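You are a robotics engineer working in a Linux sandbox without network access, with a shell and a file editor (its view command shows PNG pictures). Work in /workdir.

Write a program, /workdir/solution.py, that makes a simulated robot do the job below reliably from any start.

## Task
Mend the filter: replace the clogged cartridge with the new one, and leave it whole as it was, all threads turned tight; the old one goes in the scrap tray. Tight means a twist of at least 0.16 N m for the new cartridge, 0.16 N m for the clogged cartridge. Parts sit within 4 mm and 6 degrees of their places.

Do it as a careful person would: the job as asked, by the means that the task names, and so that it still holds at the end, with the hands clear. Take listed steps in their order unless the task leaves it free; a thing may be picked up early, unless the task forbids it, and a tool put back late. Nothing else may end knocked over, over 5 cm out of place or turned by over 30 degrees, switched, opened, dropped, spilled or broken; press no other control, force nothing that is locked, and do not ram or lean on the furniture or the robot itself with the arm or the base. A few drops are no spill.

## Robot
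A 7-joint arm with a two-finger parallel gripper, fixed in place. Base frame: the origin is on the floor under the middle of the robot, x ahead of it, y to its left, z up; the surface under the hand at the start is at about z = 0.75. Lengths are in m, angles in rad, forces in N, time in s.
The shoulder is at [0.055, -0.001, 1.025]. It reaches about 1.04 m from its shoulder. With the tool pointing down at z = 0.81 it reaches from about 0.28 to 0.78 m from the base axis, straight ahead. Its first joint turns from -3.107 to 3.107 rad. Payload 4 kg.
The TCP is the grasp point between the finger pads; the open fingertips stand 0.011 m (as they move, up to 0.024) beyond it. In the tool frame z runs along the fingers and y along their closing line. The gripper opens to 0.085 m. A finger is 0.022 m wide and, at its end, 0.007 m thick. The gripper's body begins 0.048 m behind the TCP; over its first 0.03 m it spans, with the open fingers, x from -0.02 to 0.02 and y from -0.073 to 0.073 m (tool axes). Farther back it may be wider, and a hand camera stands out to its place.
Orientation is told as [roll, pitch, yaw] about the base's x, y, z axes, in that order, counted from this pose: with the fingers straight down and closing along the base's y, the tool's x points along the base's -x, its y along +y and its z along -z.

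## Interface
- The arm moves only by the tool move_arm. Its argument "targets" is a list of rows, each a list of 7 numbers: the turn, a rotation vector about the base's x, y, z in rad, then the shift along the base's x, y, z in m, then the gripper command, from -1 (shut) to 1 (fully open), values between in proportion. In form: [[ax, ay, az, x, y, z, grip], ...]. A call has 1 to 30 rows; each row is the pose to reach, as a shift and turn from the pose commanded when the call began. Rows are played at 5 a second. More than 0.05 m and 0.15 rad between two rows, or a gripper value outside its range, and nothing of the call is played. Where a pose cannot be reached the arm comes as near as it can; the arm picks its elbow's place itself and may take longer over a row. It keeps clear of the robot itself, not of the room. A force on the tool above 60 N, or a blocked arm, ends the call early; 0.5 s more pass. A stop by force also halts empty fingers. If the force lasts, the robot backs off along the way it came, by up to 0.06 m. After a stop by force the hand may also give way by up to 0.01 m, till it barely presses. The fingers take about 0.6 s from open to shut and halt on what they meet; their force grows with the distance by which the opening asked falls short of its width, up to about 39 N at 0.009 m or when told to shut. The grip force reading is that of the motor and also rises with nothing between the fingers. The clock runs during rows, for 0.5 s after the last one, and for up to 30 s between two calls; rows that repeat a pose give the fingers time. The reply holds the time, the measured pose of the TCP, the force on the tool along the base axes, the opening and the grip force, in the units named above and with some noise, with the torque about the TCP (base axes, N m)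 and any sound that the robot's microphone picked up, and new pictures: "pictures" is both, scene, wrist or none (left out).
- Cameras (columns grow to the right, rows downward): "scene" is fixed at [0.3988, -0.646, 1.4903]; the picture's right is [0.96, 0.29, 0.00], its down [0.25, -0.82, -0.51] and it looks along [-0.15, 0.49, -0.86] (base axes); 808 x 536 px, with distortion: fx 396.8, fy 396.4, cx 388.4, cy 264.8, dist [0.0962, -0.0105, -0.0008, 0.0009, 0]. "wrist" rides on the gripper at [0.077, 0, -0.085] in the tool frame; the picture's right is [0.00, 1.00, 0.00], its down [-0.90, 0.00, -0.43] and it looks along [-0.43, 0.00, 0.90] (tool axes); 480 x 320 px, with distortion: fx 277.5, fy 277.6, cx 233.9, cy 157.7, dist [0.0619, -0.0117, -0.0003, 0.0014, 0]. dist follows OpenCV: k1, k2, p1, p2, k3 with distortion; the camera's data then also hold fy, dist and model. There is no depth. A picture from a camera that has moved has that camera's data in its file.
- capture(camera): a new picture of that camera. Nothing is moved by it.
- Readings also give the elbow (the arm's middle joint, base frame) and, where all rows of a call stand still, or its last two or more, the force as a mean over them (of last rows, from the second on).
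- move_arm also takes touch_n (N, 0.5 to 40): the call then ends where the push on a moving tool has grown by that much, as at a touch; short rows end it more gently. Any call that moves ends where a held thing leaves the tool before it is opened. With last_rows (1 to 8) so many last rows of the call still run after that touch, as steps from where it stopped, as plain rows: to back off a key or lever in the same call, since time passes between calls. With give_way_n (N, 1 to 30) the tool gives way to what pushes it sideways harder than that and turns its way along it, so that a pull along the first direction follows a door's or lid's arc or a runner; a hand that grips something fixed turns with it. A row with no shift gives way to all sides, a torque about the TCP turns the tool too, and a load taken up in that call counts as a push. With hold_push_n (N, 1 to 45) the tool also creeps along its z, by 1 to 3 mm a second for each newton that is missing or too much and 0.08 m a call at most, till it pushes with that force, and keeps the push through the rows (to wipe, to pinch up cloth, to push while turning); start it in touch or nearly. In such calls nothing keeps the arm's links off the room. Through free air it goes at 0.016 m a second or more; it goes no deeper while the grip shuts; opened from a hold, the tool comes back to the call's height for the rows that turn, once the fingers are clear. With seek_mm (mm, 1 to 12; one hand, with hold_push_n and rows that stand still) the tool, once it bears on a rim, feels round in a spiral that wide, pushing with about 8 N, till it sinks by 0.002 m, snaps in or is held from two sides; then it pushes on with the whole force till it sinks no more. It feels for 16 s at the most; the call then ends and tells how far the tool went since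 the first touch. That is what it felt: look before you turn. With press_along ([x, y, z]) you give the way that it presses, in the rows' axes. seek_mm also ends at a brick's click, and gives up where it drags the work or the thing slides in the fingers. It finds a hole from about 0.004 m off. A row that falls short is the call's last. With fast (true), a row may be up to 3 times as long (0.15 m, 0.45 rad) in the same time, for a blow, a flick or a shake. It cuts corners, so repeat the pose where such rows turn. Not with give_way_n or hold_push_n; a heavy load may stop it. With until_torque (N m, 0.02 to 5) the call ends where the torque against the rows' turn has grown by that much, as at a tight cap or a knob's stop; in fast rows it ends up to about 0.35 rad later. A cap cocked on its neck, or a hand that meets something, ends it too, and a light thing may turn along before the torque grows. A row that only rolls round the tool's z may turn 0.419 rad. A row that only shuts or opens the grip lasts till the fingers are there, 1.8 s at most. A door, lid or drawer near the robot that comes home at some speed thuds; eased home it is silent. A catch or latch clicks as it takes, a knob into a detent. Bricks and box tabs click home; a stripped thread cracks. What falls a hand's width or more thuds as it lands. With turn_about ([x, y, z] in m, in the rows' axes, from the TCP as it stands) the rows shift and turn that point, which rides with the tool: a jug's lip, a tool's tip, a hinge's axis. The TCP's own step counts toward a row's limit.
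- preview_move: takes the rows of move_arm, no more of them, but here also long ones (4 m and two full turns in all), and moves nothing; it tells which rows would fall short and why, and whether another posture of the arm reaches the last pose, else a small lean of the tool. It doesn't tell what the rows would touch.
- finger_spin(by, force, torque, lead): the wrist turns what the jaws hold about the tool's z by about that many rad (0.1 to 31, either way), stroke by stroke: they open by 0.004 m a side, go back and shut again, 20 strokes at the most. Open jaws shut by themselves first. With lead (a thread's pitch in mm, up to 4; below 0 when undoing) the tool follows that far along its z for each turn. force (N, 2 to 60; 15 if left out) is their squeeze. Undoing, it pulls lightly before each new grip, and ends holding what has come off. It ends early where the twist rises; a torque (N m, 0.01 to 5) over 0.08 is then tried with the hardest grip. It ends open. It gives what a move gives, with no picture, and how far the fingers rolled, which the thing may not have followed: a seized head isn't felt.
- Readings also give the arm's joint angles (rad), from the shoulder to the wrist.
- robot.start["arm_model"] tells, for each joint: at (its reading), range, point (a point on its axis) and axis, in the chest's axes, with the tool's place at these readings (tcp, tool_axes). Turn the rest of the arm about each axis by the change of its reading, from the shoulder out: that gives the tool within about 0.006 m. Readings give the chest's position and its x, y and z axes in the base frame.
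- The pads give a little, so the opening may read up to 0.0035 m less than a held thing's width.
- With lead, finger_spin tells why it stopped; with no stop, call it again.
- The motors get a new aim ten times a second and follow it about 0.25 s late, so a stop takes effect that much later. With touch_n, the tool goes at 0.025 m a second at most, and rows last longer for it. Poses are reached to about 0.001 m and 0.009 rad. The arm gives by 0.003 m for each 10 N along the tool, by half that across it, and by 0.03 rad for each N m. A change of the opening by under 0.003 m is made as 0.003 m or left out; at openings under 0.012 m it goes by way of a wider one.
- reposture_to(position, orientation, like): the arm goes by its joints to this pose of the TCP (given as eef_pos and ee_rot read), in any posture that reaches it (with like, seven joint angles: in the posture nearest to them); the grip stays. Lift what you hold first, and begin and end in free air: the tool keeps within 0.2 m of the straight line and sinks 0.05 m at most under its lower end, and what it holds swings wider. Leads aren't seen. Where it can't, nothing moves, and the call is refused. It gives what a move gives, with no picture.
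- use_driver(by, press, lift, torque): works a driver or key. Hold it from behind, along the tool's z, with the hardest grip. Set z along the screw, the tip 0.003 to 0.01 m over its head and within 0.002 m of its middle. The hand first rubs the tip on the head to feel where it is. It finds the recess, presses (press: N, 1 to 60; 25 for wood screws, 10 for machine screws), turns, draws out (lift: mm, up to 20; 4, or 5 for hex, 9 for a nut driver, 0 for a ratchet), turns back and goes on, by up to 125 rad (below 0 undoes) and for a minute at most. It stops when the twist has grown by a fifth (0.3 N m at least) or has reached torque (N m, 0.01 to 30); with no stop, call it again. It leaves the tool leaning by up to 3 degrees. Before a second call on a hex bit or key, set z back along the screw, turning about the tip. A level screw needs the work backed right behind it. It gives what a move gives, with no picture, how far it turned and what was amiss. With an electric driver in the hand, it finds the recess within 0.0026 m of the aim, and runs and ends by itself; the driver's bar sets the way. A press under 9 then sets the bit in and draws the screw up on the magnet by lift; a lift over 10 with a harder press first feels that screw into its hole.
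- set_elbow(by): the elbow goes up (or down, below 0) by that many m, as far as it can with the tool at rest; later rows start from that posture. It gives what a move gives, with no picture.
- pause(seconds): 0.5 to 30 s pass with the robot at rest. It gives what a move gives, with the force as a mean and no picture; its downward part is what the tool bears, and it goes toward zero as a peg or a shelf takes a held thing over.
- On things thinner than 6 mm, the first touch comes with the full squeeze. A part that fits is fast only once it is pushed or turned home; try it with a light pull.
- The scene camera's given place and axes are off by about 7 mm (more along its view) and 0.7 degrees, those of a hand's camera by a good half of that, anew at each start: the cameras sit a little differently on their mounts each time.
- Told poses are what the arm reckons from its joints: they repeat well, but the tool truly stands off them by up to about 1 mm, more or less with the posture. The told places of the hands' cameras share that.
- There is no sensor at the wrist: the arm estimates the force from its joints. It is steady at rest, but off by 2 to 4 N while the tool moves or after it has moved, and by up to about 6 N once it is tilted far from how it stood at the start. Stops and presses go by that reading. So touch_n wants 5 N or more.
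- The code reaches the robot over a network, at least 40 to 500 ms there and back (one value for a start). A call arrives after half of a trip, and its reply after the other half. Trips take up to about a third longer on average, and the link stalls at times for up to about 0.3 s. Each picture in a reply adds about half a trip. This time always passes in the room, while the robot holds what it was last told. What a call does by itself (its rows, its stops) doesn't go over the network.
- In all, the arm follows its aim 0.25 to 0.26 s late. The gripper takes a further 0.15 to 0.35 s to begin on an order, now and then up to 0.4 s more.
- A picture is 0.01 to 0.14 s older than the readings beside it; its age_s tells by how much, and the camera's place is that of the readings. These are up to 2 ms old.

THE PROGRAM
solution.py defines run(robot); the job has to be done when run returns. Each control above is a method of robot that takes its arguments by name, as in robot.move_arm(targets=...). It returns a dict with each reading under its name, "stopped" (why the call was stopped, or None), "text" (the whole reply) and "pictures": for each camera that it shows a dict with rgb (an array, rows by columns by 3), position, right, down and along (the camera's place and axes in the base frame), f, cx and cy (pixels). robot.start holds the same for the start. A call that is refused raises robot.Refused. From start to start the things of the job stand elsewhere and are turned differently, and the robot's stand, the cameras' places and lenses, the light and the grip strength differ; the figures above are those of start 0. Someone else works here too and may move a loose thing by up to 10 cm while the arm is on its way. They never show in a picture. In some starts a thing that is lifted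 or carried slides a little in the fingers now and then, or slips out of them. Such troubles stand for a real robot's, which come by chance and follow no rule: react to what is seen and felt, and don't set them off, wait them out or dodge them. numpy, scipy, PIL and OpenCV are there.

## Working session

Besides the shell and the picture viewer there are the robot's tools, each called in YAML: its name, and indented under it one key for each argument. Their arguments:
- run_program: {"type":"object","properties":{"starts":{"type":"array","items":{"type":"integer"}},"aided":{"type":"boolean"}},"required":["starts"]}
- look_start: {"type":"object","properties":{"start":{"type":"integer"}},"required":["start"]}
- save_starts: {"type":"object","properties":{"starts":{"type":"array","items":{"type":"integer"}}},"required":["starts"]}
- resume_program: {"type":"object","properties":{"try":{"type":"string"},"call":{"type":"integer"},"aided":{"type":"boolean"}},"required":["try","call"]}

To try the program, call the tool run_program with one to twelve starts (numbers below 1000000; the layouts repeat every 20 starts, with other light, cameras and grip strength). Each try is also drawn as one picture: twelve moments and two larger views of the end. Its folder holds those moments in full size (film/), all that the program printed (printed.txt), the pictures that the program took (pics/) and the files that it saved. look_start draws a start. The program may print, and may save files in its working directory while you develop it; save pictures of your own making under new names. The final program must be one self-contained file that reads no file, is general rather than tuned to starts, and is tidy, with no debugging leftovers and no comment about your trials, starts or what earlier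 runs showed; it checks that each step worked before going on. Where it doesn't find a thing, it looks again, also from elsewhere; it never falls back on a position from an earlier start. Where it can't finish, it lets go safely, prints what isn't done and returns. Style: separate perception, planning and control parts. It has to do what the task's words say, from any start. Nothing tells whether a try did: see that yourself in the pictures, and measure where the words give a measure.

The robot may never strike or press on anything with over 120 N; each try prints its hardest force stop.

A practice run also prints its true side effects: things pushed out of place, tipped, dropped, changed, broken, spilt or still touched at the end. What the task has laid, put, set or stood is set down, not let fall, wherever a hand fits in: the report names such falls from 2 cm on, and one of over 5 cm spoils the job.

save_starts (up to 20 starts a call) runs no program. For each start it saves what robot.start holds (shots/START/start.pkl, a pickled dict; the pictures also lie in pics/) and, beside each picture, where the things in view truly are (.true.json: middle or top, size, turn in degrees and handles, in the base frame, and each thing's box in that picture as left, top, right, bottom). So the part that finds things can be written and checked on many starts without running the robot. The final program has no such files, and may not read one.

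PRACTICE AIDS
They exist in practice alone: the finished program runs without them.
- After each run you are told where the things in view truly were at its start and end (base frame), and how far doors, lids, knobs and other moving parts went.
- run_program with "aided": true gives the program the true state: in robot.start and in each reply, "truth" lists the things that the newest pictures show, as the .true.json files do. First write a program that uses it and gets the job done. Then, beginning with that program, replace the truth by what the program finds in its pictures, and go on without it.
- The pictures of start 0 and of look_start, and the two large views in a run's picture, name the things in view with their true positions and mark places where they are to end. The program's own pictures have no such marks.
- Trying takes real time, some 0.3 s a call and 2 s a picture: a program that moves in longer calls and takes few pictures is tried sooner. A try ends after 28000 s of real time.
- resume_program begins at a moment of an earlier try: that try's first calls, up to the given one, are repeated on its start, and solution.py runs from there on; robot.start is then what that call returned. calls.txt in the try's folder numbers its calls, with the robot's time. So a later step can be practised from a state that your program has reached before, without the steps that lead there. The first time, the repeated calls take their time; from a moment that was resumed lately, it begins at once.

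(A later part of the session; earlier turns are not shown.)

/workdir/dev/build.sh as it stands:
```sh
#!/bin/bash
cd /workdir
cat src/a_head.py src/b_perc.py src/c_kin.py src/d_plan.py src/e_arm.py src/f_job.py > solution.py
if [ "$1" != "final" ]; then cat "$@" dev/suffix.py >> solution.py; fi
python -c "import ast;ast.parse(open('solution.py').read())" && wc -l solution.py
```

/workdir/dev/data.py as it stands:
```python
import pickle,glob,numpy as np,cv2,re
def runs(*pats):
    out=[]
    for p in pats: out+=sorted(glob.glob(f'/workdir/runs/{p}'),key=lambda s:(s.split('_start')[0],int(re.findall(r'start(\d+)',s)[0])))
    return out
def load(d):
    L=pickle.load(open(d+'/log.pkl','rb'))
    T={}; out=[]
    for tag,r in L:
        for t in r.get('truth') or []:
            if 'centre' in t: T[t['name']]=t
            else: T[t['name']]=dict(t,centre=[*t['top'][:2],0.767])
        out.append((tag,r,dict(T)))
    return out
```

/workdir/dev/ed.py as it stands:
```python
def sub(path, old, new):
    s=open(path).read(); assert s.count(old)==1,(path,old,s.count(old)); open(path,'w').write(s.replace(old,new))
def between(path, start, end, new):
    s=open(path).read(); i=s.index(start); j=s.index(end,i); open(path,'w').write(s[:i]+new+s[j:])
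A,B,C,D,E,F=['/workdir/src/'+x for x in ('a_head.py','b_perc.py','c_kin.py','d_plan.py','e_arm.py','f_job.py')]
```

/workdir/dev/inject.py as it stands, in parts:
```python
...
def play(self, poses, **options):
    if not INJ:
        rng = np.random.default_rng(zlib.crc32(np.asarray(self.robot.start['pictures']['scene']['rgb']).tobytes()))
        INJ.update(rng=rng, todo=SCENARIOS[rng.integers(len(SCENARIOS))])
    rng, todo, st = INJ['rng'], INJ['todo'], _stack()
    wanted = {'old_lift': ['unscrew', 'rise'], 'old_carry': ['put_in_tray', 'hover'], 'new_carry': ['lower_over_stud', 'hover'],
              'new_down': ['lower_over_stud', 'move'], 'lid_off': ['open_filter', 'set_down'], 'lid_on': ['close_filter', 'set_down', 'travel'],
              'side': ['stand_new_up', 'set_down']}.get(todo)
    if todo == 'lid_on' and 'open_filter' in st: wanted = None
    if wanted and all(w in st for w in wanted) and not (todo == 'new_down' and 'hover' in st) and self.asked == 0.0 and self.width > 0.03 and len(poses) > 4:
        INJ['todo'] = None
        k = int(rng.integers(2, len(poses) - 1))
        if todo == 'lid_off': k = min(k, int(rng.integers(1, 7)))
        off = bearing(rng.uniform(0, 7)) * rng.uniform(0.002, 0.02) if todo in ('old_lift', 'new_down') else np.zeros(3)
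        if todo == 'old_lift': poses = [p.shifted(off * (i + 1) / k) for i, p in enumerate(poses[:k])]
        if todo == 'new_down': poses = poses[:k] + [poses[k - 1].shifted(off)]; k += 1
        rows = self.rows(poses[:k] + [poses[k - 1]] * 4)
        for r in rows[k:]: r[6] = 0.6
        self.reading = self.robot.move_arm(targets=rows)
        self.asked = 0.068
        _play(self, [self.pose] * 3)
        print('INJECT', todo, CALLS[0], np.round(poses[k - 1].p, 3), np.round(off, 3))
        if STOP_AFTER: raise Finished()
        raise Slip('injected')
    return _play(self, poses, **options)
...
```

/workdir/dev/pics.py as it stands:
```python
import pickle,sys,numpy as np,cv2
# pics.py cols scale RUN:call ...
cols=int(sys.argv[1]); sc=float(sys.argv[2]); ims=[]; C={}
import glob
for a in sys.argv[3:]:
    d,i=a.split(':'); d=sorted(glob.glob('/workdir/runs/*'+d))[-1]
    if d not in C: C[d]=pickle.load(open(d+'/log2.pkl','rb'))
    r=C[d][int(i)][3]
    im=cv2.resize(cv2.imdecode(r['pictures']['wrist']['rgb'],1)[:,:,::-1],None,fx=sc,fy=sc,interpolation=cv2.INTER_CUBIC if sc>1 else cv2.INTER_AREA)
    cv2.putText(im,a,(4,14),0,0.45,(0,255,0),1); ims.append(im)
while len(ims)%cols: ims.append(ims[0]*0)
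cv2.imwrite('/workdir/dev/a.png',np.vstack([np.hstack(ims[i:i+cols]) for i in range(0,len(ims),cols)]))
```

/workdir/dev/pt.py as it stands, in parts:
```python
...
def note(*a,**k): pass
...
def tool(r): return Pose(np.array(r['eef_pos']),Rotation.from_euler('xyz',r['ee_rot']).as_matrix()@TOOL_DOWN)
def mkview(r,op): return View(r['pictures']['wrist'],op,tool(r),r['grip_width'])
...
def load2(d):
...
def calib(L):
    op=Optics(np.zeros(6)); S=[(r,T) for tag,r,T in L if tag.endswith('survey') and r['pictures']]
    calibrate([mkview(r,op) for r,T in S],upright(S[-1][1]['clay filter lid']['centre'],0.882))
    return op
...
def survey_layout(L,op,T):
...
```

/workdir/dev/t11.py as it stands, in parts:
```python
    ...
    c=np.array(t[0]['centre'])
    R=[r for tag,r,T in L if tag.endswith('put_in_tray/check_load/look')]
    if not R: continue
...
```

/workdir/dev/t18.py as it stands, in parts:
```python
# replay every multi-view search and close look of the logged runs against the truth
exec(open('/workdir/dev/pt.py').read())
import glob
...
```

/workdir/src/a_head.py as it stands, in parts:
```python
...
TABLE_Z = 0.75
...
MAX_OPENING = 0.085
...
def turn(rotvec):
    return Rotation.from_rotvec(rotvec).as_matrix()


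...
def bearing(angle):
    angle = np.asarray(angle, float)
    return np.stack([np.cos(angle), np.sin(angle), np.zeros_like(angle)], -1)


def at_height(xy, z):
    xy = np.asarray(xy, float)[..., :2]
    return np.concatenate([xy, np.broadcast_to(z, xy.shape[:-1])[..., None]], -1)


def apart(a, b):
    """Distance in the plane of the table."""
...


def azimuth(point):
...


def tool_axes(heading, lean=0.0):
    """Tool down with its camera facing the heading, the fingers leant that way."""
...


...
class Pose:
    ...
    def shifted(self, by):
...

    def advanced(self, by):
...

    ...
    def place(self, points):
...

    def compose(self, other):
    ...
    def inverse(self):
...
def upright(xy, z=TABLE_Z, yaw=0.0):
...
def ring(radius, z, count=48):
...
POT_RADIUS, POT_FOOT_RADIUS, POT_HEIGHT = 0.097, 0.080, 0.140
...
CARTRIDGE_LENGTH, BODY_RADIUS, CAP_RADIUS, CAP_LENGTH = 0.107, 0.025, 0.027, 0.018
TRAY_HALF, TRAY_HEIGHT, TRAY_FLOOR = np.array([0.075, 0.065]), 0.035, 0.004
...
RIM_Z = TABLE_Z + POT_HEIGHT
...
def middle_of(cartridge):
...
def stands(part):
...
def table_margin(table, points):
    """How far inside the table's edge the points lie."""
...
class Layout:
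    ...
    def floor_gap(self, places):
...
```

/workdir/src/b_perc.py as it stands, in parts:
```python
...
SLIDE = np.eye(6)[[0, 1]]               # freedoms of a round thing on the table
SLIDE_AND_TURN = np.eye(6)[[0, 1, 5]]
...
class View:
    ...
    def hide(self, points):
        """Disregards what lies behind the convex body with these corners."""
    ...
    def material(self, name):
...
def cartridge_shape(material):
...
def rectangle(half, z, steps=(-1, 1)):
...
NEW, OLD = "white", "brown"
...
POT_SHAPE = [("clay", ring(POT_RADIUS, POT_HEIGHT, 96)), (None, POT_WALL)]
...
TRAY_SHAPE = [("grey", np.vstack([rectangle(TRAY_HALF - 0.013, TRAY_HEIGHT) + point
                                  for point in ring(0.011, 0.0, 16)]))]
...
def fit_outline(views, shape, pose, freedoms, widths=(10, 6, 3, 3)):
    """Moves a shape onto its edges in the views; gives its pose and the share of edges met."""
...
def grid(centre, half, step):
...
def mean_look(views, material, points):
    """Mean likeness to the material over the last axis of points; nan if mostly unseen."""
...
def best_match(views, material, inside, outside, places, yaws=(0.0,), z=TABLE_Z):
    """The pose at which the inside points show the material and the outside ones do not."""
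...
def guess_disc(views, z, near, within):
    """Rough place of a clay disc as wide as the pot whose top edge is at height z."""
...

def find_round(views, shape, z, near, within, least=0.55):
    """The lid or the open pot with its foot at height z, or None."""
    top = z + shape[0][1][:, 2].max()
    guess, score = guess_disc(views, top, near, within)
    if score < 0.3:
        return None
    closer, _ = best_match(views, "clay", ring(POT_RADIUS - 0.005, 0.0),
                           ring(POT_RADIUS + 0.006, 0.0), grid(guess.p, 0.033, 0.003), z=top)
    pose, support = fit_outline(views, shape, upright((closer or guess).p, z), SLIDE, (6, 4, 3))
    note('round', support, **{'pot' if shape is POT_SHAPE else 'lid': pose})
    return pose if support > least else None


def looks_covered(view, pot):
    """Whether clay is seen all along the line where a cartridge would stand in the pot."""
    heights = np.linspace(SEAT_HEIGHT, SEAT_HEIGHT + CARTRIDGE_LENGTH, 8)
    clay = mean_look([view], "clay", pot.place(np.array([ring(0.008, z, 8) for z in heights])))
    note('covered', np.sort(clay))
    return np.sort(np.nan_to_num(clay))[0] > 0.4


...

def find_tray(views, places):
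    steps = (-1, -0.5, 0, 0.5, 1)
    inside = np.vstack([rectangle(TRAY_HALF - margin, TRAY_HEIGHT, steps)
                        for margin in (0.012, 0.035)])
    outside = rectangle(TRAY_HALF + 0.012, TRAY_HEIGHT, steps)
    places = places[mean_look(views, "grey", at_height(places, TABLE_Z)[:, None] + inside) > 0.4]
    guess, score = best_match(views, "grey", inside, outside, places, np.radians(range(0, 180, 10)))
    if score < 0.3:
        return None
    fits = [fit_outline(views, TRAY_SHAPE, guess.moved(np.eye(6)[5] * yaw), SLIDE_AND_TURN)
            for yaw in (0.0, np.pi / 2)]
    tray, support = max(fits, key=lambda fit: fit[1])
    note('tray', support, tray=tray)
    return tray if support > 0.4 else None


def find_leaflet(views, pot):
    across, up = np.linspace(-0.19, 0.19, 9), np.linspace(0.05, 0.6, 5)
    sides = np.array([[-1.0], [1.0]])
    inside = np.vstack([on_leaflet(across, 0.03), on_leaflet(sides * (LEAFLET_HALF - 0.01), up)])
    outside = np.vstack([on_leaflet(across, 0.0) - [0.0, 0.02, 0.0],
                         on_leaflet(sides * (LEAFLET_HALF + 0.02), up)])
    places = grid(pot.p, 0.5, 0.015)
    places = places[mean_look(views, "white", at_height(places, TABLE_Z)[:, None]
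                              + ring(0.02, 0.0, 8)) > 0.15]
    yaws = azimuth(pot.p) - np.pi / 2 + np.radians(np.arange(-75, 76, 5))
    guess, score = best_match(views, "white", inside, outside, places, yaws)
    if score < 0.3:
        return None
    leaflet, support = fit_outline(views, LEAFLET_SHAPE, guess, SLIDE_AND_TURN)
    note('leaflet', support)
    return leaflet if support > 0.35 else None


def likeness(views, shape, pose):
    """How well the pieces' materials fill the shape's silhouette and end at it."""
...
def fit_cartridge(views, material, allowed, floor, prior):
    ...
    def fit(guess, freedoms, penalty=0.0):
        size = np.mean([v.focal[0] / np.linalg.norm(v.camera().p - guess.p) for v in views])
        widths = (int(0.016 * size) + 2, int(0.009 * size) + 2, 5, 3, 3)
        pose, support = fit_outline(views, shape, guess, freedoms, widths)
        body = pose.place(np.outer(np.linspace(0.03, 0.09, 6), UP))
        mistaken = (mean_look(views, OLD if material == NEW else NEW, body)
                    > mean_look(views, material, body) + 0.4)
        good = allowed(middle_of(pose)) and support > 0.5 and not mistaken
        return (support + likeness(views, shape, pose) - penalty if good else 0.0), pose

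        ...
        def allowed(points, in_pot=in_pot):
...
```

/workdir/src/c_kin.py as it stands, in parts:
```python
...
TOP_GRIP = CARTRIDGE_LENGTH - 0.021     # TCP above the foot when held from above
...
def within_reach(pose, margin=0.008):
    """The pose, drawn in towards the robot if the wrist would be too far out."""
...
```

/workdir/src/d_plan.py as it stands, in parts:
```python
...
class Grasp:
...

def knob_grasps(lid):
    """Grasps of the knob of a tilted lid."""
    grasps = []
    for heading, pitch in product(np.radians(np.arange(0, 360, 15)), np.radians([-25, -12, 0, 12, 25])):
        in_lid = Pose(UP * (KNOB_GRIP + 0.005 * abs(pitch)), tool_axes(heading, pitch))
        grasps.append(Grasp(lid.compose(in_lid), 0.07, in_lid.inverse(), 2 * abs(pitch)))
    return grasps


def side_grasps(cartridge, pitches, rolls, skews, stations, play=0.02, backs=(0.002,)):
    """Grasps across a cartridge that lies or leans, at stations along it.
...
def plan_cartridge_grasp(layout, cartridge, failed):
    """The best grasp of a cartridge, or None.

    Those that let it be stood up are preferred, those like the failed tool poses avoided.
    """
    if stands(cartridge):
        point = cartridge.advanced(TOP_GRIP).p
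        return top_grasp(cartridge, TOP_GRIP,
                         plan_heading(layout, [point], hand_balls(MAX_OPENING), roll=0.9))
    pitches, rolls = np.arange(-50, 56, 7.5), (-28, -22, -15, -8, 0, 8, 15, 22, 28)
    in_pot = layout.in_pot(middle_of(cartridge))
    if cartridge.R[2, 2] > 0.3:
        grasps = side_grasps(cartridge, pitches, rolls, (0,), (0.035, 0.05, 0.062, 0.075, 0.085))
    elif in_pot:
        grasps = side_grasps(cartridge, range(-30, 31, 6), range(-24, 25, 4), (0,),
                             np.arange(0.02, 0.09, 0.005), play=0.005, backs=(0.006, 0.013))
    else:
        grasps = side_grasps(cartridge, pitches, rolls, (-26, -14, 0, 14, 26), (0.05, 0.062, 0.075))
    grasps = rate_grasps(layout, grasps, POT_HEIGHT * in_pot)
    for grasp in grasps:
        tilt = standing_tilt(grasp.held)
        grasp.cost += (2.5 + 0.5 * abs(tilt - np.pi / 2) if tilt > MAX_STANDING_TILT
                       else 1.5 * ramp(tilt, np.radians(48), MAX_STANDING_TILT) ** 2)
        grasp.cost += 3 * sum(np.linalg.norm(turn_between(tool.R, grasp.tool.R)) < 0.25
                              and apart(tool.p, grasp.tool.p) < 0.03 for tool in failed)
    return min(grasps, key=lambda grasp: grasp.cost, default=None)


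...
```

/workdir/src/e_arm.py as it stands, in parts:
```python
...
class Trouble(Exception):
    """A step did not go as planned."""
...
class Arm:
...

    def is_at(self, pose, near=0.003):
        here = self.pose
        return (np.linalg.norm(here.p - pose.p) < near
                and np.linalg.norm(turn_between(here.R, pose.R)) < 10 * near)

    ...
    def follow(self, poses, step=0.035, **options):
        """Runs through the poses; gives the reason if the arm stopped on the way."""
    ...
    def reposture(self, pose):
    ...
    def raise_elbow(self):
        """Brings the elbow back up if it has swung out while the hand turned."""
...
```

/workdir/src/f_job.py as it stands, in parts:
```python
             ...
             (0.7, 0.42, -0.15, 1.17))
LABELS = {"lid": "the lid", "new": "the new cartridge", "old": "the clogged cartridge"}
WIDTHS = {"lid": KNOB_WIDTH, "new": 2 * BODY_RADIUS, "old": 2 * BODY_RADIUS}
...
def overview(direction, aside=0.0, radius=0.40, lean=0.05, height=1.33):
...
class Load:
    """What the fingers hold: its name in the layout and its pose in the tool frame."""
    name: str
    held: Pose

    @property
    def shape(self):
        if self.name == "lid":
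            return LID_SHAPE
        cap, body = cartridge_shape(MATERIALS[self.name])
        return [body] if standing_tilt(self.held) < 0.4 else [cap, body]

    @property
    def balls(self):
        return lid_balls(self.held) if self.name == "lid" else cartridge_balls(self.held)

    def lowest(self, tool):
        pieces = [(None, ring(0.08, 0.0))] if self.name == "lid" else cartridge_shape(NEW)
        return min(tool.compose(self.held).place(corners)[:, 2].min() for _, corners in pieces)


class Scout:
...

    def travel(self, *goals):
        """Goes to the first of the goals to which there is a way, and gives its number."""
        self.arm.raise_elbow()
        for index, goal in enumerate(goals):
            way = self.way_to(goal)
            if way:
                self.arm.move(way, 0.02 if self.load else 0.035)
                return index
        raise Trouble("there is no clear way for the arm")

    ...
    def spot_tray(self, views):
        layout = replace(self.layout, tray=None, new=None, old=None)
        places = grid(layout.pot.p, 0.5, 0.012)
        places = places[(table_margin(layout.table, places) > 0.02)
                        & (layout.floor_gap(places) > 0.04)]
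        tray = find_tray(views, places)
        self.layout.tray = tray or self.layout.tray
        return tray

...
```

```bash
cd /workdir; for s in 227 228 229 224 213; do echo == $s; cat runs/029_start$s/printed.txt; grep -n " tray " runs/029_start$s/notes.txt; done
```

```text
== 227
INJECT old_lift 90 [ 0.245 -0.591  0.932] [-0.01  -0.002  0.   ]
TROUBLE 90 injected
TROUBLE 107 the pot is not to be seen
TROUBLE 139 the tray is not where it was seen
Done.
4:16 tray 0.891 tray_err[1.8,0.9]
47:105 tray 0.944
66:139 TROUBLE the tray is not where it was seen
68:153 tray 0.89
75:165 tray 0.961 tray_err[-0.0,-2.8]
== 228
INJECT old_lift 69 [ 0.28  -0.369  1.003] [-0.005  0.005  0.   ]
TROUBLE 69 injected
TROUBLE 116 the tray is not where it was seen
Done.
4:16 tray 0.966 tray_err[1.7,-0.2]
39:85 tray 0.961
58:116 TROUBLE the tray is not where it was seen
59:129 tray 0.961
67:141 tray 1 tray_err[1.5,-1.1]
== 229
TROUBLE 26 a part has slipped out of the fingers
INJECT old_lift 92 [ 0.355 -0.414  1.003] [0.009 0.005 0.   ]
TROUBLE 92 injected
TROUBLE 137 the tray is not where it was seen
Done.
4:16 tray 0.888 tray_err[2.2,0.6]
12:38 tray 0.894
46:107 tray 0.888
65:137 TROUBLE the tray is not where it was seen
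67:151 tray 0.879
74:162 tray 0.962 tray_err[2.6,-2.2]
== 224
INJECT lid_off 41 [ 0.265 -0.502  0.968] [0. 0. 0.]
TROUBLE 41 injected
Done.
4:16 tray 0.897 tray_err[0.6,1.2]
20:52 tray 0.908
46:92 tray 0.457 tray_err[5.9,-9.2]
== 213
INJECT old_carry 72 [ 0.284 -0.473  1.005] [0. 0. 0.]
TROUBLE 72 injected
Done.
4:16 tray 0.978 tray_err[1.4,1.0]
39:86 tray 0.968
58:118 tray 0.557 tray_err[5.9,-12.9]
```

```bash
cd /workdir; python - <<'E'
import pickle,numpy as np
for s in (227,228,229,224,213,220):
    L=pickle.load(open(f'runs/029_start{s}/log2.pkl','rb'))
    print(s,[i for i,(tag,name,kw,r) in enumerate(L) if name=='capture' and 'put_in_tray' in tag and 'check_load' in tag and 'set_down' not in tag and 'put_aside' not in tag])
E
python dev/pics.py 3 0.8 029_start227:123 029_start228:100 029_start229:123 029_start224:92 029_start213:118 029_start227:107 2>&1 | tail -1
```

```text
227 [124, 126, 129, 131, 165]
228 [101, 103, 106, 108, 141]
229 [123, 125, 128, 130, 162]
224 [92]
213 [118]
220 [92]
KeyError: 'wrist'
```

```bash
cd /workdir; python dev/pics.py 3 0.8 029_start227:124 029_start228:101 029_start229:123 029_start224:92 029_start213:118 029_start227:107 029_start220:92 029_start227:165 029_start227:126 2>&1 | tail -1
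```

```text
(no output)
```

View /workdir/dev/a.png

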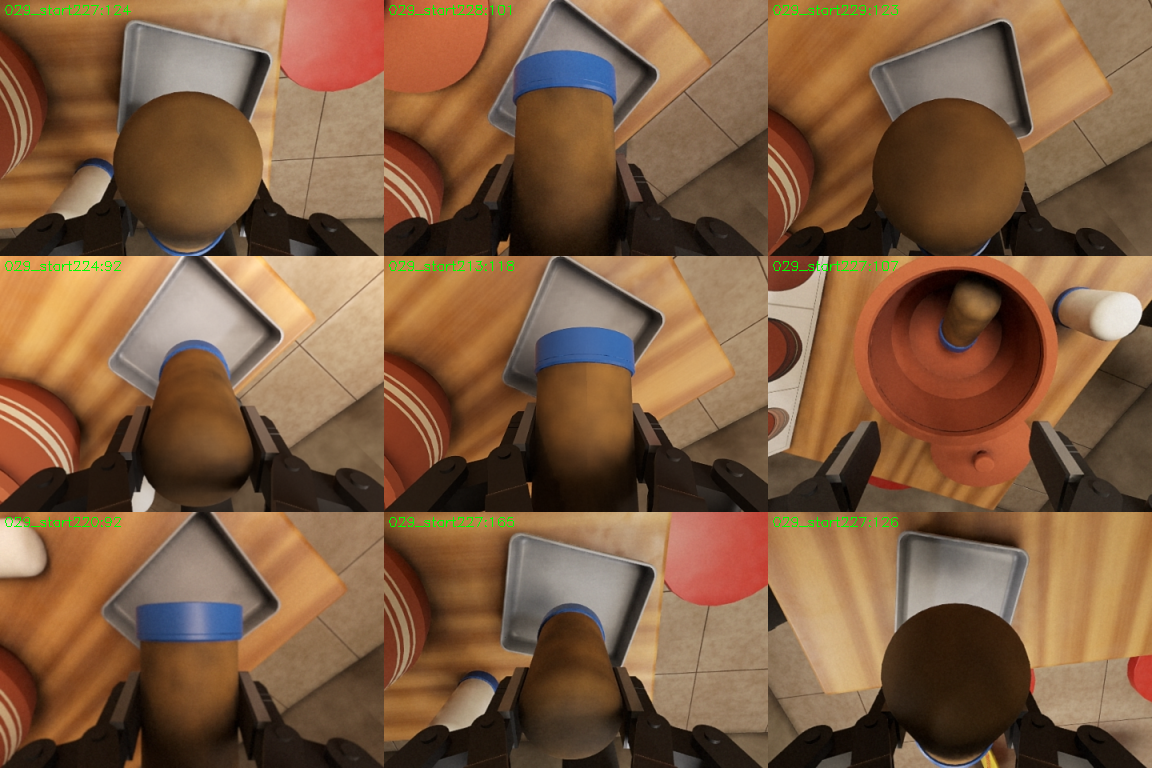

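```bash
cd /workdir; cat dev/pt.py; grep -n "^107" runs/029_start227/notes.txt
```

```text
import sys,time; sys.path.insert(0,'/workdir/dev')
from data import *
def note(*a,**k): pass
exec(open('/workdir/src/a_head.py').read()+open('/workdir/src/b_perc.py').read()+open('/workdir/src/c_kin.py').read()+open('/workdir/src/d_plan.py').read())
def tool(r): return Pose(np.array(r['eef_pos']),Rotation.from_euler('xyz',r['ee_rot']).as_matrix()@TOOL_DOWN)
def mkview(r,op): return View(r['pictures']['wrist'],op,tool(r),r['grip_width'])
def draw(view,items,scale=1):
    im=cv2.resize((view.rgb[:,:,::-1]*(0.5+0.5*view.clear[...,None])*255).astype('u1'),None,fx=scale,fy=scale,interpolation=cv2.INTER_CUBIC)
    for shape,pose in items:
        for m,c in shape:
            if m is None: continue
            for q in view.project(outline(view,pose.place(c))[0]):
                if np.abs(q).max()<3000: cv2.circle(im,tuple(np.round((q+0.5)*scale-0.5).astype(int).tolist()),0,(0,255,0),-1)
    return im
def tile(ims,cols,out='/workdir/dev/a.png'):
    ims=list(ims)
    while len(ims)%cols: ims.append(ims[0]*0)
    cv2.imwrite(out,np.vstack([np.hstack(ims[i:i+cols]) for i in range(0,len(ims),cols)]))
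np.set_printoptions(precision=1,suppress=True,linewidth=200)
def load2(d):
    L=pickle.load(open(d+'/log2.pkl','rb')); T={}; out=[]; last=None
    for tag,name,kw,r in L:
        for t in r.get('truth') or []:
            if 'centre' in t: T[t['name']]=t
        if 'eef_pos' in r: last=r
        r=dict(r)
        for k in ('eef_pos','ee_rot','grip_width'): r[k]=last[k]
        r['pictures']={c:dict(p,rgb=cv2.imdecode(p['rgb'],1)) for c,p in r['pictures'].items()}
        out.append((tag,r,dict(T)))
    return out
def calib(L):
    op=Optics(np.zeros(6)); S=[(r,T) for tag,r,T in L if tag.endswith('survey') and r['pictures']]
    calibrate([mkview(r,op) for r,T in S],upright(S[-1][1]['clay filter lid']['centre'],0.882))
    return op
def crop(view,items,centre,scale=4,w=480,h=480):
    im=draw(view,items,scale); q=(view.project(np.asarray(centre,float))*scale).astype(int)
    im=cv2.copyMakeBorder(im,1000,1000,1000,1000,0); return im[q[1]+1000-h//2:q[1]+1000+h//2,q[0]+1000-w//2:q[0]+1000+w//2]
def survey_layout(L,op,T):
    S=[(r,t) for tag,r,t in L if tag.endswith('survey') and r['pictures']]
    V=[mkview(r,op) for r,_ in S[:4]]
    pot=upright(T['clay filter pot']['centre']); lid0=upright(pot.p,LID_ON_Z); leaf=find_leaflet(V,pot)
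    things=[np.vstack([lid0.place(LID_SHAPE[0][1]), pot.place(ring(0.08, 0.0))])]+([leaf.place(LEAFLET_SHAPE[0][1])] if leaf else [])
    t=T['clay filter lid']; lid=upright(t['centre'],t['foot_top_z'][0]) if t['tilt']<3 else None
    t=T['scrap tray']
    return Layout(find_table(V,pot,things),pot,lid,upright(t['centre'],yaw=np.radians(t['yaw'])),leaf)
50:107 round 0.17 pot_err[43.4,58.7]
51:107 TROUBLE the pot is not to be seen
```

```bash
cd /workdir; python - <<'E'
exec(open('/workdir/dev/ed.py').read())
between(B,'def find_round(','def looks_covered','''def best_fit(views, shape, guesses, freedoms, widths):
    fits = [fit_outline(views, shape, guess, freedoms, widths) for guess in guesses]
    return max(fits, key=lambda fit: fit[1], default=(None, 0.0))


def find_round(views, shape, z, near, within, least=0.55):
    """The lid or the open pot with its foot at height z, or None."""
    top, guesses = z + shape[0][1][:, 2].max(), [upright(near, z)]
    guess, score = guess_disc(views, top, near, within)
    if score > 0.3:
        closer, _ = best_match(views, "clay", ring(POT_RADIUS - 0.005, 0.0),
                               ring(POT_RADIUS + 0.006, 0.0), grid(guess.p, 0.033, 0.003), z=top)
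        guesses.append(upright((closer or guess).p, z))
    pose, support = best_fit(views, shape, guesses, SLIDE, (6, 4, 3))
    note('round', support, **{'pot' if shape is POT_SHAPE else 'lid': pose})
    return pose if support > least else None


''')
between(B,'def find_tray(','def find_leaflet','''def find_tray(views, places, prior=None):
    steps = (-1, -0.5, 0, 0.5, 1)
    inside = np.vstack([rectangle(TRAY_HALF - margin, TRAY_HEIGHT, steps)
                        for margin in (0.012, 0.035)])
    outside = rectangle(TRAY_HALF + 0.012, TRAY_HEIGHT, steps)
    places = places[mean_look(views, "grey", at_height(places, TABLE_Z)[:, None] + inside) > 0.4]
    guess, score = best_match(views, "grey", inside, outside, places, np.radians(range(0, 180, 10)))
    guesses = [prior] if prior else []
    if score > 0.3:
        guesses += [guess, guess.compose(upright([0.0, 0.0], 0.0, np.pi / 2))]
    tray, support = best_fit(views, TRAY_SHAPE, guesses, SLIDE_AND_TURN, (16, 10, 6, 3, 3))
    note('tray', support, tray=tray)
    return tray if support > 0.55 else None


''')
sub(F,'tray = find_tray(views, places)','tray = find_tray(views, places, self.layout.tray)')
E
cat > dev/t30.py <<'E'
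exec(open('/workdir/dev/pt.py').read())
import glob
from multiprocessing import Pool
def job(d):
    out=[]
    try: L=load2(d); op=calib(L)
    except Exception as e: return []
    S=[(r,t) for tag,r,t in L if tag.endswith('survey') and r['pictures']]
    T=dict(S[-1][1])
    if 'scrap tray' not in T: return []
    lay=survey_layout(L,op,T); lay.lid=None
    rng=np.random.default_rng(0)
    def places():
        l=replace(lay,tray=None); p=grid(l.pot.p,0.5,0.012); return p[(table_margin(l.table,p)>0.02)&(l.floor_gap(p)>0.04)]
    P=places()
    res=[]
    def rec(*a,**k): res.append((a[1],k['tray']))
    globals()['note']=lambda *a,**k: rec(*a,**k) if a[0]=='tray' else None
    V=[mkview(r,op) for r,_ in S[:4]]
    tr=find_tray(V,P); out.append((d[-12:],'survey',res[-1][0],apart(res[-1][1].p,T['scrap tray']['centre'])*1e3))
    for i,(tag,r,t) in enumerate(L):
        if r['pictures'] and tag.endswith('put_in_tray/check_load/look'):
            v=mkview(r,op); c=t['clogged cartridge']
            # hide by brown and blue
            m=((v.material('brown')>0.5)&(v.material('wood')<2)).astype('u1')
            cen=np.array(c['centre']); tl=tool(r)
            best=None
            for tilt_dir in np.radians(np.arange(-180,180,5)):
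                R=tl.R@turn([0,tilt_dir,0]); 
                if abs(np.degrees(np.arccos(np.clip(R[2,2],-1,1)))-c['tilt'])>4: continue
                p=Pose(cen-R[:,2]*CARTRIDGE_LENGTH/2,R); s=likeness([v],cartridge_shape(OLD),p)
                if best is None or s>best[0]: best=(s,p)
            if best: v.hide(best[1].place(np.vstack([ring(CAP_RADIUS + 0.004, z) for z in (-0.005, CARTRIDGE_LENGTH)])))
            row=[d[-12:],i,c['tilt']]
            for sh in (0,0.02,0.05,0.09):
                find_tray([v],P,tr.shifted(sh*bearing(rng.uniform(0,7))))
                row+=['%.2f/%.1f'%(res[-1][0],apart(res[-1][1].p,t['scrap tray']['centre'])*1e3)]
            out.append(row)
    return out
ds=[d for p in sys.argv[1:] for d in sorted(glob.glob('/workdir/runs/%s*'%p))]
with Pool(4) as p:
    for o in p.imap(job,ds):
        print(' | '.join(' '.join('%.2f'%x if isinstance(x,float) else str(x) for x in r[(k>0):]) for k,r in enumerate(o)))
E
nproc; timeout 570 python dev/t30.py 026 028 029
```

```text
2
026_start200 survey 0.99 1.36 | 85 1 1.00/1.3 1.00/1.3 1.00/1.3 1.00/1.3
026_start201 survey 0.92 1.90 | 71 1 1.00/2.4 1.00/2.4 1.00/2.4 1.00/2.4
026_start202 survey 0.99 1.25 | 71 1 0.97/1.8 0.97/1.8 0.97/1.8 0.97/1.8
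026_start203 survey 0.92 2.60 | 73 1 0.96/0.9 0.96/0.9 0.96/0.9 0.96/0.9
026_start204 survey 0.95 1.43 | 73 1 1.00/3.3 1.00/3.3 1.00/3.3 1.00/3.3
026_start205 survey 0.98 2.85 | 89 1 1.00/3.0 1.00/3.0 1.00/3.0 1.00/3.0
026_start206 survey 0.87 1.52 | 85 1 0.97/2.2 0.97/2.2 0.97/2.2 0.97/2.2
026_start207 survey 0.88 2.13 | 92 1 0.94/2.7 0.94/2.7 0.94/2.7 0.94/2.7
026_start208 survey 0.97 3.63
026_start209 survey 0.86 2.73 | 70 1 0.95/1.8 0.95/1.8 0.95/1.8 0.95/1.8
028_start210 survey 0.98 3.52 | 77 1 0.97/3.1 0.97/3.1 0.97/3.1 0.97/3.1
028_start211 survey 0.90 2.13
028_start212 survey 0.98 2.54 | 111 48 1.00/1.6 1.00/1.6 0.52/16.8 0.52/16.8
028_start213 survey 0.97 1.69
028_start214 survey 0.97 3.55 | 117 1 1.00/2.3 1.00/2.3 1.00/2.3 1.00/2.3
028_start215 survey 0.98 2.90 | 71 1 0.99/2.4 0.99/2.4 0.99/2.4 0.99/2.4
028_start216 survey 0.95 3.97
028_start217 survey 0.95 1.86 | 73 1 0.99/1.1 0.99/1.1 0.99/1.1 0.99/1.1
028_start218 survey 0.97 3.52 | 71 0 0.94/2.5 0.94/2.5 0.94/2.5 0.94/2.5
028_start219 survey 0.89 4.23
028_start220 survey 0.97 4.39
028_start221 survey 0.92 2.56 | 95 47 0.99/2.2 0.99/2.2 0.99/2.2 0.99/2.2
029_start211 survey 0.91 2.38 | 74 2 0.96/2.2 0.96/2.2 0.96/2.2 0.96/2.2
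029_start213 survey 0.98 1.68 | 118 52 0.98/0.7 0.98/0.7 0.98/0.7 0.98/0.7
029_start216 survey 0.96 4.50
029_start220 survey 0.97 3.91 | 92 67 0.99/3.2 0.99/3.2 0.99/3.2 0.99/3.2
029_start222 survey 1.00 2.35 | 71 1 0.97/1.8 0.97/1.8 0.97/1.8 0.97/1.8
029_start223 survey 0.89 3.57 | 93 1 0.98/2.2 0.98/2.2 0.98/2.2 0.98/2.2
029_start224 survey 0.89 1.37 | 92 2 1.00/0.7 1.00/0.7 1.00/0.7 1.00/0.7
029_start225 survey 0.96 3.10 | 91 0 0.99/3.3 0.99/3.3 0.99/3.3 0.99/3.3
029_start226 survey 0.85 3.59
029_start227 survey 0.89 2.00 | 124 57 0.92/2.7 0.29/6.4 0.02/52.0 0.18/104.9 | 126 57 0.95/2.2 0.95/2.2 0.42/32.6 0.00/92.4 | 129 57 0.98/2.3 0.98/2.3 0.00/53.3 0.00/91.8 | 131 57 0.91/2.7 0.63/16.5 0.13/33.8 0.00/91.4 | 165 0 0.96/2.8 0.96/2.8 0.96/2.8 0.96/2.8
029_start228 survey 0.97 1.75 | 101 52 1.00/1.5 1.00/1.5 0.52/49.3 0.52/49.3 | 103 52 0.93/1.7 0.93/1.7 0.36/37.1 0.07/84.2 | 106 52 0.98/1.8 0.76/9.0 0.52/38.5 0.00/91.7 | 108 52 1.00/1.9 1.00/1.9 0.20/43.8 0.00/90.4 | 141 0 1.00/1.9 1.00/1.9 1.00/1.9 1.00/1.9
029_start229 survey 0.89 2.31 | 123 58 0.95/3.4 0.54/5.0 0.50/32.7 0.17/104.6 | 125 58 0.88/2.4 0.53/5.6 0.05/40.8 0.23/68.4 | 128 59 0.94/1.3 0.90/5.8 0.03/42.8 0.00/92.2 | 130 59 0.94/3.3 0.84/11.5 0.43/46.7 0.00/91.4 | 162 0 0.97/3.4 0.97/3.4 0.97/3.4 0.97/3.4
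```

```bash
cd /workdir; python - <<'E'
exec(open('/workdir/dev/ed.py').read())
sub(B,'return tray if support > 0.55 else None','return tray if support > 0.65 else None')
sub(D,'''def knob_grasps(lid):''','''def standing_grasps(cartridge):
    """Grasps from above; the narrow, shallow and leaning ones are for awkward places."""
    facing, grasps = azimuth(cartridge.p) + np.pi, []
    for roll, lean, (opening, shallow) in product(np.linspace(-2.1, 2.1, 15), (0, -0.2, 0.2, -0.45, 0.45),
                                                  ((MAX_OPENING, 0.0), (0.061, 0.0), (0.061, 0.015))):
        tool = Pose(cartridge.advanced(TOP_GRIP + shallow).p, tool_axes(facing + roll, lean))
        cost = 0.05 * abs(roll - 0.9) + 8 * abs(lean) + 50 * (MAX_OPENING - opening) + 100 * shallow
        grasps.append(Grasp(tool, opening, tool.inverse().compose(cartridge), cost))
    return grasps


def knob_grasps(lid):''')
between(D,'''    if stands(cartridge):
        point = cartridge.advanced(TOP_GRIP).p''','''        grasps = side_grasps(cartridge, pitches, rolls, (0,), (0.035''','''    pitches, rolls = np.arange(-50, 56, 7.5), (-28, -22, -15, -8, 0, 8, 15, 22, 28)
    in_pot = layout.in_pot(middle_of(cartridge))
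    if stands(cartridge):
        grasps = standing_grasps(cartridge)
    elif cartridge.R[2, 2] > 0.3:
''')
sub(E,'''    def is_at(self, pose''','''    @property
    def wrist_is_flipped(self):
        return self.reading["joint angles"][5] < 0.0

    def is_at(self, pose''')
sub(F,'''    def travel(self, *goals):
        """Goes to the first of the goals to which there is a way, and gives its number."""
        self.arm.raise_elbow()
''','''    def restore_posture(self):
        """Brings back the posture that the plans reckon with, if the arm has left it."""
        arm = self.arm
        if arm.wrist_is_flipped:
            high = overview(azimuth(arm.pose.p), radius=0.5)
            arm.follow([within_reach(Pose(at_height(arm.pose.p, high.p[2]), arm.pose.R))], 0.02)
            if arm.pose.p[2] < RIM_Z + 0.22:
                raise Trouble("the arm cannot rise to turn its wrist over")
            arm.reposture(high)
            note('flip', arm.reading['joint angles'])
        arm.raise_elbow()

    def travel(self, *goals):
        """Goes to the first of the goals to which there is a way, and gives its number."""
        self.restore_posture()
''')
E
sed -i 's/k = int(rng.integers(2, len(poses) - 1))/k = int(rng.integers(2, min(len(poses) - 1, 26)))/' dev/inject.py
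cat dev/mkresume.py; cat runs/029_start226/printed.txt runs/029_start216/printed.txt; grep -n "grasp\|TROUBLE\|cartridge" runs/029_start226/notes.txt | head -30
```

```text
# mkresume.py RUNDIR CALL FIRSTSTEP : dev suffix that restores the survey's state from a log
import sys,base64
exec(open('/workdir/dev/pt.py').read())
L=load2(sys.argv[1]); call=int(sys.argv[2]); op=calib(L)
S=[(r,T) for tag,r,T in L if tag.endswith('survey') and r['pictures']]
V=[mkview(r,op) for r,_ in S[:4]]; T=L[call][2]
pot=upright(T['clay filter pot']['centre']); lid0=upright(pot.p,LID_ON_Z)
leaf=find_leaflet(V,pot)
things=[np.vstack([lid0.place(LID_SHAPE[0][1]), pot.place(ring(0.08, 0.0))])]+([leaf.place(LEAFLET_SHAPE[0][1])] if leaf else [])
t=T['clay filter lid']; lid=upright(t['centre'],t['foot_top_z'][0]) if t['tilt']<3 else None
t=T['new cartridge']; new=upright(t['centre']) if t['tilt']<3 and apart(t['centre'],pot.p)>0.1 else None
tray=find_tray(V,grid(T['scrap tray']['centre'],0.05,0.012))
P=lambda p: p and (p.p,p.R)
st=dict(mount=op.mount,hue=op.clay_hue,table=find_table(V,pot,things),poses=dict(pot=P(pot),lid=P(lid),tray=P(tray),leaflet=P(leaf),new=P(new)))
open('/workdir/dev/_res.py','w').write('''

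import pickle, base64
def run(robot):
    st = pickle.loads(base64.b64decode(%r))
    robot.start = dict(robot.start, pictures={'scene': None})
    job, errors = Job(robot), (Trouble, robot.Refused)
    job.arm.set_opening(MAX_OPENING)
    job.optics = Optics(st['mount'], st['hue'])
    job.layout = Layout(st['table'], **{k: v and Pose(*v) for k, v in st['poses'].items()})
    job.lid_heading = azimuth(job.layout.pot.p) + np.pi
    job.recover()
    for step in %r:
        t = attempt(job, getattr(job, step), errors)
        if t: print('Not done', step, t); return
    print('Done.')
''' % (base64.b64encode(pickle.dumps(st)).decode(), sys.argv[3].split(',')))
INJECT old_carry 84 [ 0.341 -0.404  1.001] [0. 0. 0.]
TROUBLE 84 injected
TROUBLE 116 something is in the way of the fingers
TROUBLE 149 something is in the way of the fingers
TROUBLE 178 something is in the way of the fingers
TROUBLE 205 something is in the way of the fingers
Not done: put the clogged cartridge in the scrap tray; screw the new cartridge on tight; put the lid back (something is in the way of the fingers).
TROUBLE 25 a part has slipped out of the fingers
INJECT old_carry 106 [ 0.385 -0.449  1.005] [0. 0. 0.]
TROUBLE 106 injected
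TROUBLE 136 something is in the way of the fingers
TROUBLE 164 the arm did not get where it was sent (out of reach)
TROUBLE 193 something is in the way of the fingers
TROUBLE 219 something is in the way of the fingers
TROUBLE 245 something is in the way of the fingers
Not done: put the clogged cartridge in the scrap tray; screw the new cartridge on tight; put the lid back (something is in the way of the fingers).
5:16 cartridge 1.72 4 cart_err[1.8,-0.2,0.0] tilt 92/92
6:16 grasp 2.59 97 0.072
7:19 cartridge 1.64 5 cart_err[1.8,1.2,0.0] tilt 92/92
12:30 grasp 0.0326 44.5 0.072
13:34 cartridge 1.78 5 cart_err[3.0,-1.0,0.0] tilt 92/92
18:45 grasp 0 0 0.085
28:62 cartridge 1.42 3 old_err[1.7,0.1,-0.5] tilt 0/0
41:84 TROUBLE injected
43:90 cartridge 0 3 old_err[41.7,17.9,7.5] tilt 0/5
45:98 cartridge 0 12 old_err[245.7,-326.3,-13.5] tilt 0/5
46:98 cartridge 1.03 4 old_err[-1.7,-0.4,-1.5] tilt 0/5
49:103 cartridge 0 11 old_err[-109.1,-109.6,-41.0] tilt 92/5
50:103 cartridge 1.12 13 old_err[2.4,0.4,-1.3] tilt 6/5
51:103 grasp 2.7 25.9 0.064
52:107 cartridge 0.577 11 old_err[165.8,91.7,-13.5] tilt 0/5
53:107 cartridge 1.21 13 old_err[-1.3,-0.1,-1.5] tilt 0/5
54:107 grasp 0 1.48e-06 0.085
55:111 cartridge 0.931 11 old_err[-156.8,-243.9,-85.6] tilt 1/5
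56:111 cartridge 1.17 13 old_err[-1.1,-0.3,-1.5] tilt 0/5
58:116 TROUBLE something is in the way of the fingers
60:123 cartridge 0 3 old_err[41.2,16.2,7.5] tilt 0/5
62:131 cartridge 0 12 old_err[244.8,-324.0,-13.5] tilt 0/5
63:131 cartridge 1.02 4 old_err[-1.9,-0.6,-1.5] tilt 0/5
66:136 cartridge 0.538 11 old_err[165.3,92.5,-13.5] tilt 0/5
67:136 cartridge 1.13 13 old_err[2.2,0.2,-0.4] tilt 6/5
68:136 grasp 2.54 25.8 0.064
69:140 cartridge 0 11 old_err[-107.8,-114.3,-41.0] tilt 92/5
70:140 cartridge 1.22 13 old_err[-1.8,-0.4,-1.5] tilt 0/5
71:140 grasp 0 8.54e-07 0.085
72:144 cartridge 0.939 11 old_err[-166.4,-254.4,-98.3] tilt 68/5
```

```bash
cd /workdir; python - <<'E'
exec(open('/workdir/dev/ed.py').read())
sub(B,'''        good = allowed(middle_of(pose)) and support > 0.5 and not mistaken
''','''        height = min(pose.place(corners)[:, 2].min() for _, corners in shape) - TABLE_Z
        good = allowed(middle_of(pose)) and support > 0.5 and -0.012 < height < 0.05 and not mistaken
''')
E
python dev/mkresume.py runs/029_start226 85 remove_old && dev/build.sh dev/_res.py; sed -n 83,88p runs/029_start226/calls.txt | cut -c1-100
```

```text
2023 solution.py
83 293.4 s move_arm
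84 294.6 s move_arm
85 296.3 s move_arm
86 298.1 s move_arm
87 299.4 s move_arm
88 300.7 s move_arm
```

resume_program:
  try: "029_start226"
  call: 85
  aided: true

```text
start 226: the program ran to its end; ended at 378 s after 39 calls; force stops 0; side effects: none; picture: runs/030_start226/film.png
truly, at the start (base frame, m): clay filter pot middle [0.371, -0.398, 0.82], turned -149.0 degrees; clay filter lid middle [0.371, -0.398, 0.908], turned -149.0 degrees; new cartridge middle [0.206, -0.663, 0.776], turned -85.0 degrees; scrap tray top [0.069, -0.487, 0.754], turned -160.0 degrees; scrap tray middle [0.069, -0.487, 0.767], turned -160.0 degrees
truly, at the end (base frame, m): clay filter pot middle [0.371, -0.397, 0.82], turned -149.0 degrees; cartridge washer middle [0.371, -0.397, 0.768], turned -149.0 degrees; clay filter lid middle [0.371, -0.167, 0.776], turned -149.0 degrees; new cartridge middle [0.21, -0.597, 0.803], turned -159.0 degrees; clogged cartridge middle [0.071, -0.488, 0.807], turned 137.0 degrees; scrap tray middle [0.069, -0.487, 0.767], turned -160.0 degrees
Done.
```

```bash
cd /workdir; cat runs/030_start226/notes.txt | cut -c1-110; python dev/mkresume.py runs/029_start216 107 remove_old && dev/build.sh dev/_res.py
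```

```text
7 round 0.86 pot_err[1.6,-0.3]
7 cartridge 0 3 old_err[41.4,17.1,7.5] tilt 0/5
15 tray 0.829
15 cartridge 0 12 old_err[245.4,-325.5,-13.5] tilt 0/5
15 cartridge 1.05 4 old_err[-1.4,-0.5,-1.5] tilt 0/5
17 round 0.808 pot_err[1.3,-0.5]
20 round 1 pot_err[1.6,-0.5]
20 cartridge 0.538 11 old_err[165.1,92.1,-13.5] tilt 0/5
20 cartridge 1.1 12 old_err[-1.5,-0.4,-1.5] tilt 0/5
20 grasp 8.43 11.5 0.061
23 cartridge 0 2 old_err[-335.8,-17.3,-9.5] tilt 0/5
23 cartridge 1.07 13 old_err[-0.4,-0.5,-1.5] tilt 0/5
25 take 0.000176
27 pull False [-0.4,-0.3,11.6] [4.0, 0.9, -4.8]
31 held 0.94 0.912 1.03 0.977 [1.2,-6.7,1.5] old_err[1.8,-1.8,-1.6] tilt 16/16
31 tray 0.968 tray_err[3.5,-2.2]
33 held 1.04 1.02 0.959 0.947 [-0.3,0.2,0.4] old_err[1.3,-0.6,-1.2] tilt 0/0
35 down -0.00115
39 cartridge 1.68 5 old_err[1.9,-0.8,0.5] tilt 0/0
2023 solution.py
```

resume_program:
  try: "029_start216"
  call: 107
  aided: true

```text
start 216: the program ran to its end; ended at 682 s after 150 calls; force stops 0; side effects: none; picture: runs/031_start216/film.png
truly, at the start (base frame, m): clay filter pot middle [0.423, -0.416, 0.82], turned 173.0 degrees; clay filter lid middle [0.423, -0.416, 0.908], turned 173.0 degrees; new cartridge middle [0.271, -0.778, 0.776], turned 70.0 degrees; scrap tray top [0.216, -0.608, 0.754], turned -172.0 degrees
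truly, at the end (base frame, m): clay filter pot middle [0.422, -0.416, 0.82], turned 173.0 degrees; new cartridge middle [0.263, -0.456, 0.803], turned 48.0 degrees; clogged cartridge middle [0.216, -0.607, 0.807], turned -120.0 degrees; scrap tray middle [0.216, -0.608, 0.767], turned -172.0 degrees; leaflet middle [0.553, -0.749, 0.883], turned -137.0 degrees
TROUBLE 93 the clogged cartridge is never where it was seen
Done.
```

```bash
cd /workdir; cat runs/031_start216/notes.txt | grep -v cartridge | cut -c1-110; python dev/mkresume.py runs/029_start220 104 remove_old && dev/build.sh dev/_res.py
```

```text
7 round 0.866 pot_err[1.0,0.1]
15 tray 0.963
17 round 0.821 pot_err[1.1,-0.3]
20 round 0.995 pot_err[1.0,-0.5]
20 grasp 5.29 16.4 0.061
32 tray 0.949
34 round 0.88 pot_err[1.1,-0.1]
37 round 1 pot_err[0.8,-0.8]
37 grasp 5.24 16.5 0.061
49 tray 0.962
51 round 0.887 pot_err[0.9,-0.1]
54 round 0.988 pot_err[0.9,-0.5]
54 grasp 5.27 16.5 0.061
59 elbow [-0.353, 0.803, 0.88, 1.321, -0.422, 1.222, -1.234] [-0.648, 0.689, 0.278, 1.307, 0.023, 1.157, -1.56
67 tray 0.957
69 round 0.875 pot_err[0.9,-0.2]
72 round 0.989 pot_err[0.8,-0.3]
72 grasp 5.36 16.8 0.061
84 tray 0.962
86 round 0.879 pot_err[1.0,-0.2]
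89 round 0.994 pot_err[1.1,-0.6]
89 grasp 5.27 16.3 0.061
99 round 0.86 pot_err[1.0,-0.0]
107 tray 0.971
109 round 0.814 pot_err[0.7,-0.2]
112 round 0.985 pot_err[1.1,-0.6]
112 grasp 5.33 16.6 0.061
124 tray 0.953
126 round 0.88 pot_err[1.0,-0.1]
129 round 0.989 pot_err[0.8,-0.5]
129 grasp 5.32 16.2 0.061
135 take 0.000556
137 pull False [0.2,-0.3,12.1] [1.0, -0.1, -3.2]
140 elbow [-0.36, 0.717, 0.894, 1.196, -0.346, 1.386, -1.272] [-0.597, 0.621, 0.386, 1.189, -0.021, 1.337, -1.
142 held 0.62 0.781 0.911 0.99 [1.2,-8.5,-13.8] old_err[0.8,1.1,-2.7] tilt 9/9
142 tray 0.931 tray_err[1.4,1.3]
144 held 1.12 1.1 1.05 1 [-0.1,-0.1,-0.2] old_err[0.8,0.3,-2.6] tilt 0/0
146 down -0.000142
2023 solution.py
```

resume_program:
  try: "029_start220"
  call: 104
  aided: true

```text
start 220: the program ran to its end; ended at 408 s after 35 calls; force stops 0; side effects: none; picture: runs/032_start220/film.png
truly, at the start (base frame, m): clay filter pot middle [0.302, -0.512, 0.82], turned -135.0 degrees; clay filter lid middle [0.302, -0.512, 0.908], turned -135.0 degrees; new cartridge middle [0.133, -0.656, 0.776], turned 54.0 degrees; scrap tray top [0.032, -0.588, 0.754], turned -134.0 degrees; scrap tray middle [0.032, -0.588, 0.767], turned -134.0 degrees
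truly, at the end (base frame, m): clay filter pot middle [0.302, -0.512, 0.82], turned -135.0 degrees; cartridge washer middle [0.302, -0.512, 0.768], turned -135.0 degrees; clay filter lid middle [0.353, -0.292, 0.776], turned -135.0 degrees; new cartridge middle [0.206, -0.671, 0.776], turned -99.0 degrees; clogged cartridge middle [0.013, -0.605, 0.807], turned -168.0 degrees; scrap tray top [0.011, -0.603, 0.754], turned -141.0 degrees; scrap tray middle [0.011, -0.603, 0.767], turned -141.0 degrees
Done.
```

```bash
cd /workdir; sed -n 1,32p runs/031_start216/notes.txt | cut -c1-120; cat runs/032_start220/notes.txt | cut -c1-150; python - <<'E'
import pickle,numpy as np
for d in ('029_start220','032_start220'):
  L=pickle.load(open(f'runs/{d}/log2.pkl','rb')); last=None
  for i,(tag,name,kw,r) in enumerate(L):
    for t in r.get('truth') or []:
        if t['name']=='scrap tray' and 'centre' in t and t['centre']!=last: print(d,i,tag,t['centre'],t['yaw']); last=t['centre']
E
```

```text
7 round 0.866 pot_err[1.0,0.1]
7 cartridge 0 3 old_err[25.5,38.2,8.5] tilt 0/2
15 tray 0.963
15 cartridge 0 12 old_err[285.3,-381.7,-12.5] tilt 0/2
15 cartridge 1.14 11 old_err[-1.4,0.3,-0.5] tilt 0/2
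17 round 0.821 pot_err[1.1,-0.3]
20 round 0.995 pot_err[1.0,-0.5]
20 cartridge 0.611 6 old_err[118.6,121.0,-12.5] tilt 0/2
20 cartridge 1.09 5 old_err[2.3,1.1,-1.0] tilt 5/2
20 grasp 5.29 16.4 0.061
24 cartridge 0 4 old_err[-80.9,-3.3,-12.5] tilt 0/2
24 cartridge 0.825 5 old_err[1.8,-1.4,-5.1] tilt 5/2
32 tray 0.949
32 cartridge 0 12 old_err[285.0,-382.0,-12.5] tilt 0/2
32 cartridge 1.13 4 old_err[-1.3,0.3,-0.5] tilt 0/2
34 round 0.88 pot_err[1.1,-0.1]
37 round 1 pot_err[0.8,-0.8]
37 cartridge 0.611 6 old_err[118.5,120.4,-12.5] tilt 0/2
37 cartridge 1.06 5 old_err[2.6,0.8,-0.4] tilt 6/2
37 grasp 5.24 16.5 0.061
41 cartridge 0 4 old_err[-81.5,-2.0,-12.5] tilt 0/2
41 cartridge 0.993 7 old_err[2.5,2.7,-5.0] tilt 7/2
49 tray 0.962
49 cartridge 0 12 old_err[205.0,-426.7,-12.5] tilt 0/2
49 cartridge 1.09 11 old_err[-1.3,0.3,-0.5] tilt 0/2
51 round 0.887 pot_err[0.9,-0.1]
54 round 0.988 pot_err[0.9,-0.5]
54 cartridge 0.556 6 old_err[119.1,119.3,-12.5] tilt 0/2
54 cartridge 1.08 5 old_err[2.4,1.2,-0.9] tilt 5/2
54 grasp 5.27 16.5 0.061
58 cartridge 0 4 old_err[-81.1,-3.2,-12.5] tilt 0/2
58 cartridge 1.02 7 old_err[1.8,3.7,-5.1] tilt 7/2
8 flip [-1.765, 0.086, -0.091, 1.283, 0.0, 1.377, 0.009]
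10 round 0.828 pot_err[1.0,-0.4]
10 cartridge 0 3 old_err[176.4,6.4,21.5] tilt 0/0
18 tray 0.933
18 cartridge 1.11 12 old_err[1.3,-0.8,0.5] tilt 0/0
18 cartridge 0 2 old_err[170.1,6.7,12.5] tilt 0/0
18 grasp 0.0523 0 0.085
21 cartridge 1.1 12 old_err[2.4,-1.0,0.5] tilt 0/0
21 cartridge 0 0
23 take 0.000465
27 held 1.09 0.618 0.621 0.644 [1.1,2.2,-17.9] old_err[1.7,-0.2,-1.4] tilt 0/0
27 tray 0.993 tray_err[2.9,-1.3]
29 held 1.1 1.08 1.02 0.972 [-0.1,0.3,-0.3] old_err[1.3,0.7,-2.7] tilt 0/0
31 down -0.00225
35 cartridge 1.57 5 old_err[1.3,-0.4,0.5] tilt 0/0
029_start220 0 start [0.032, -0.588, 0.767] -134.0
029_start220 68 attempt/remove_old/put_in_tray/hover_over_tray/hover/travel/move [0.011, -0.603, 0.767] -141.0
032_start220 0 start [0.011, -0.603, 0.767] -141.0
```

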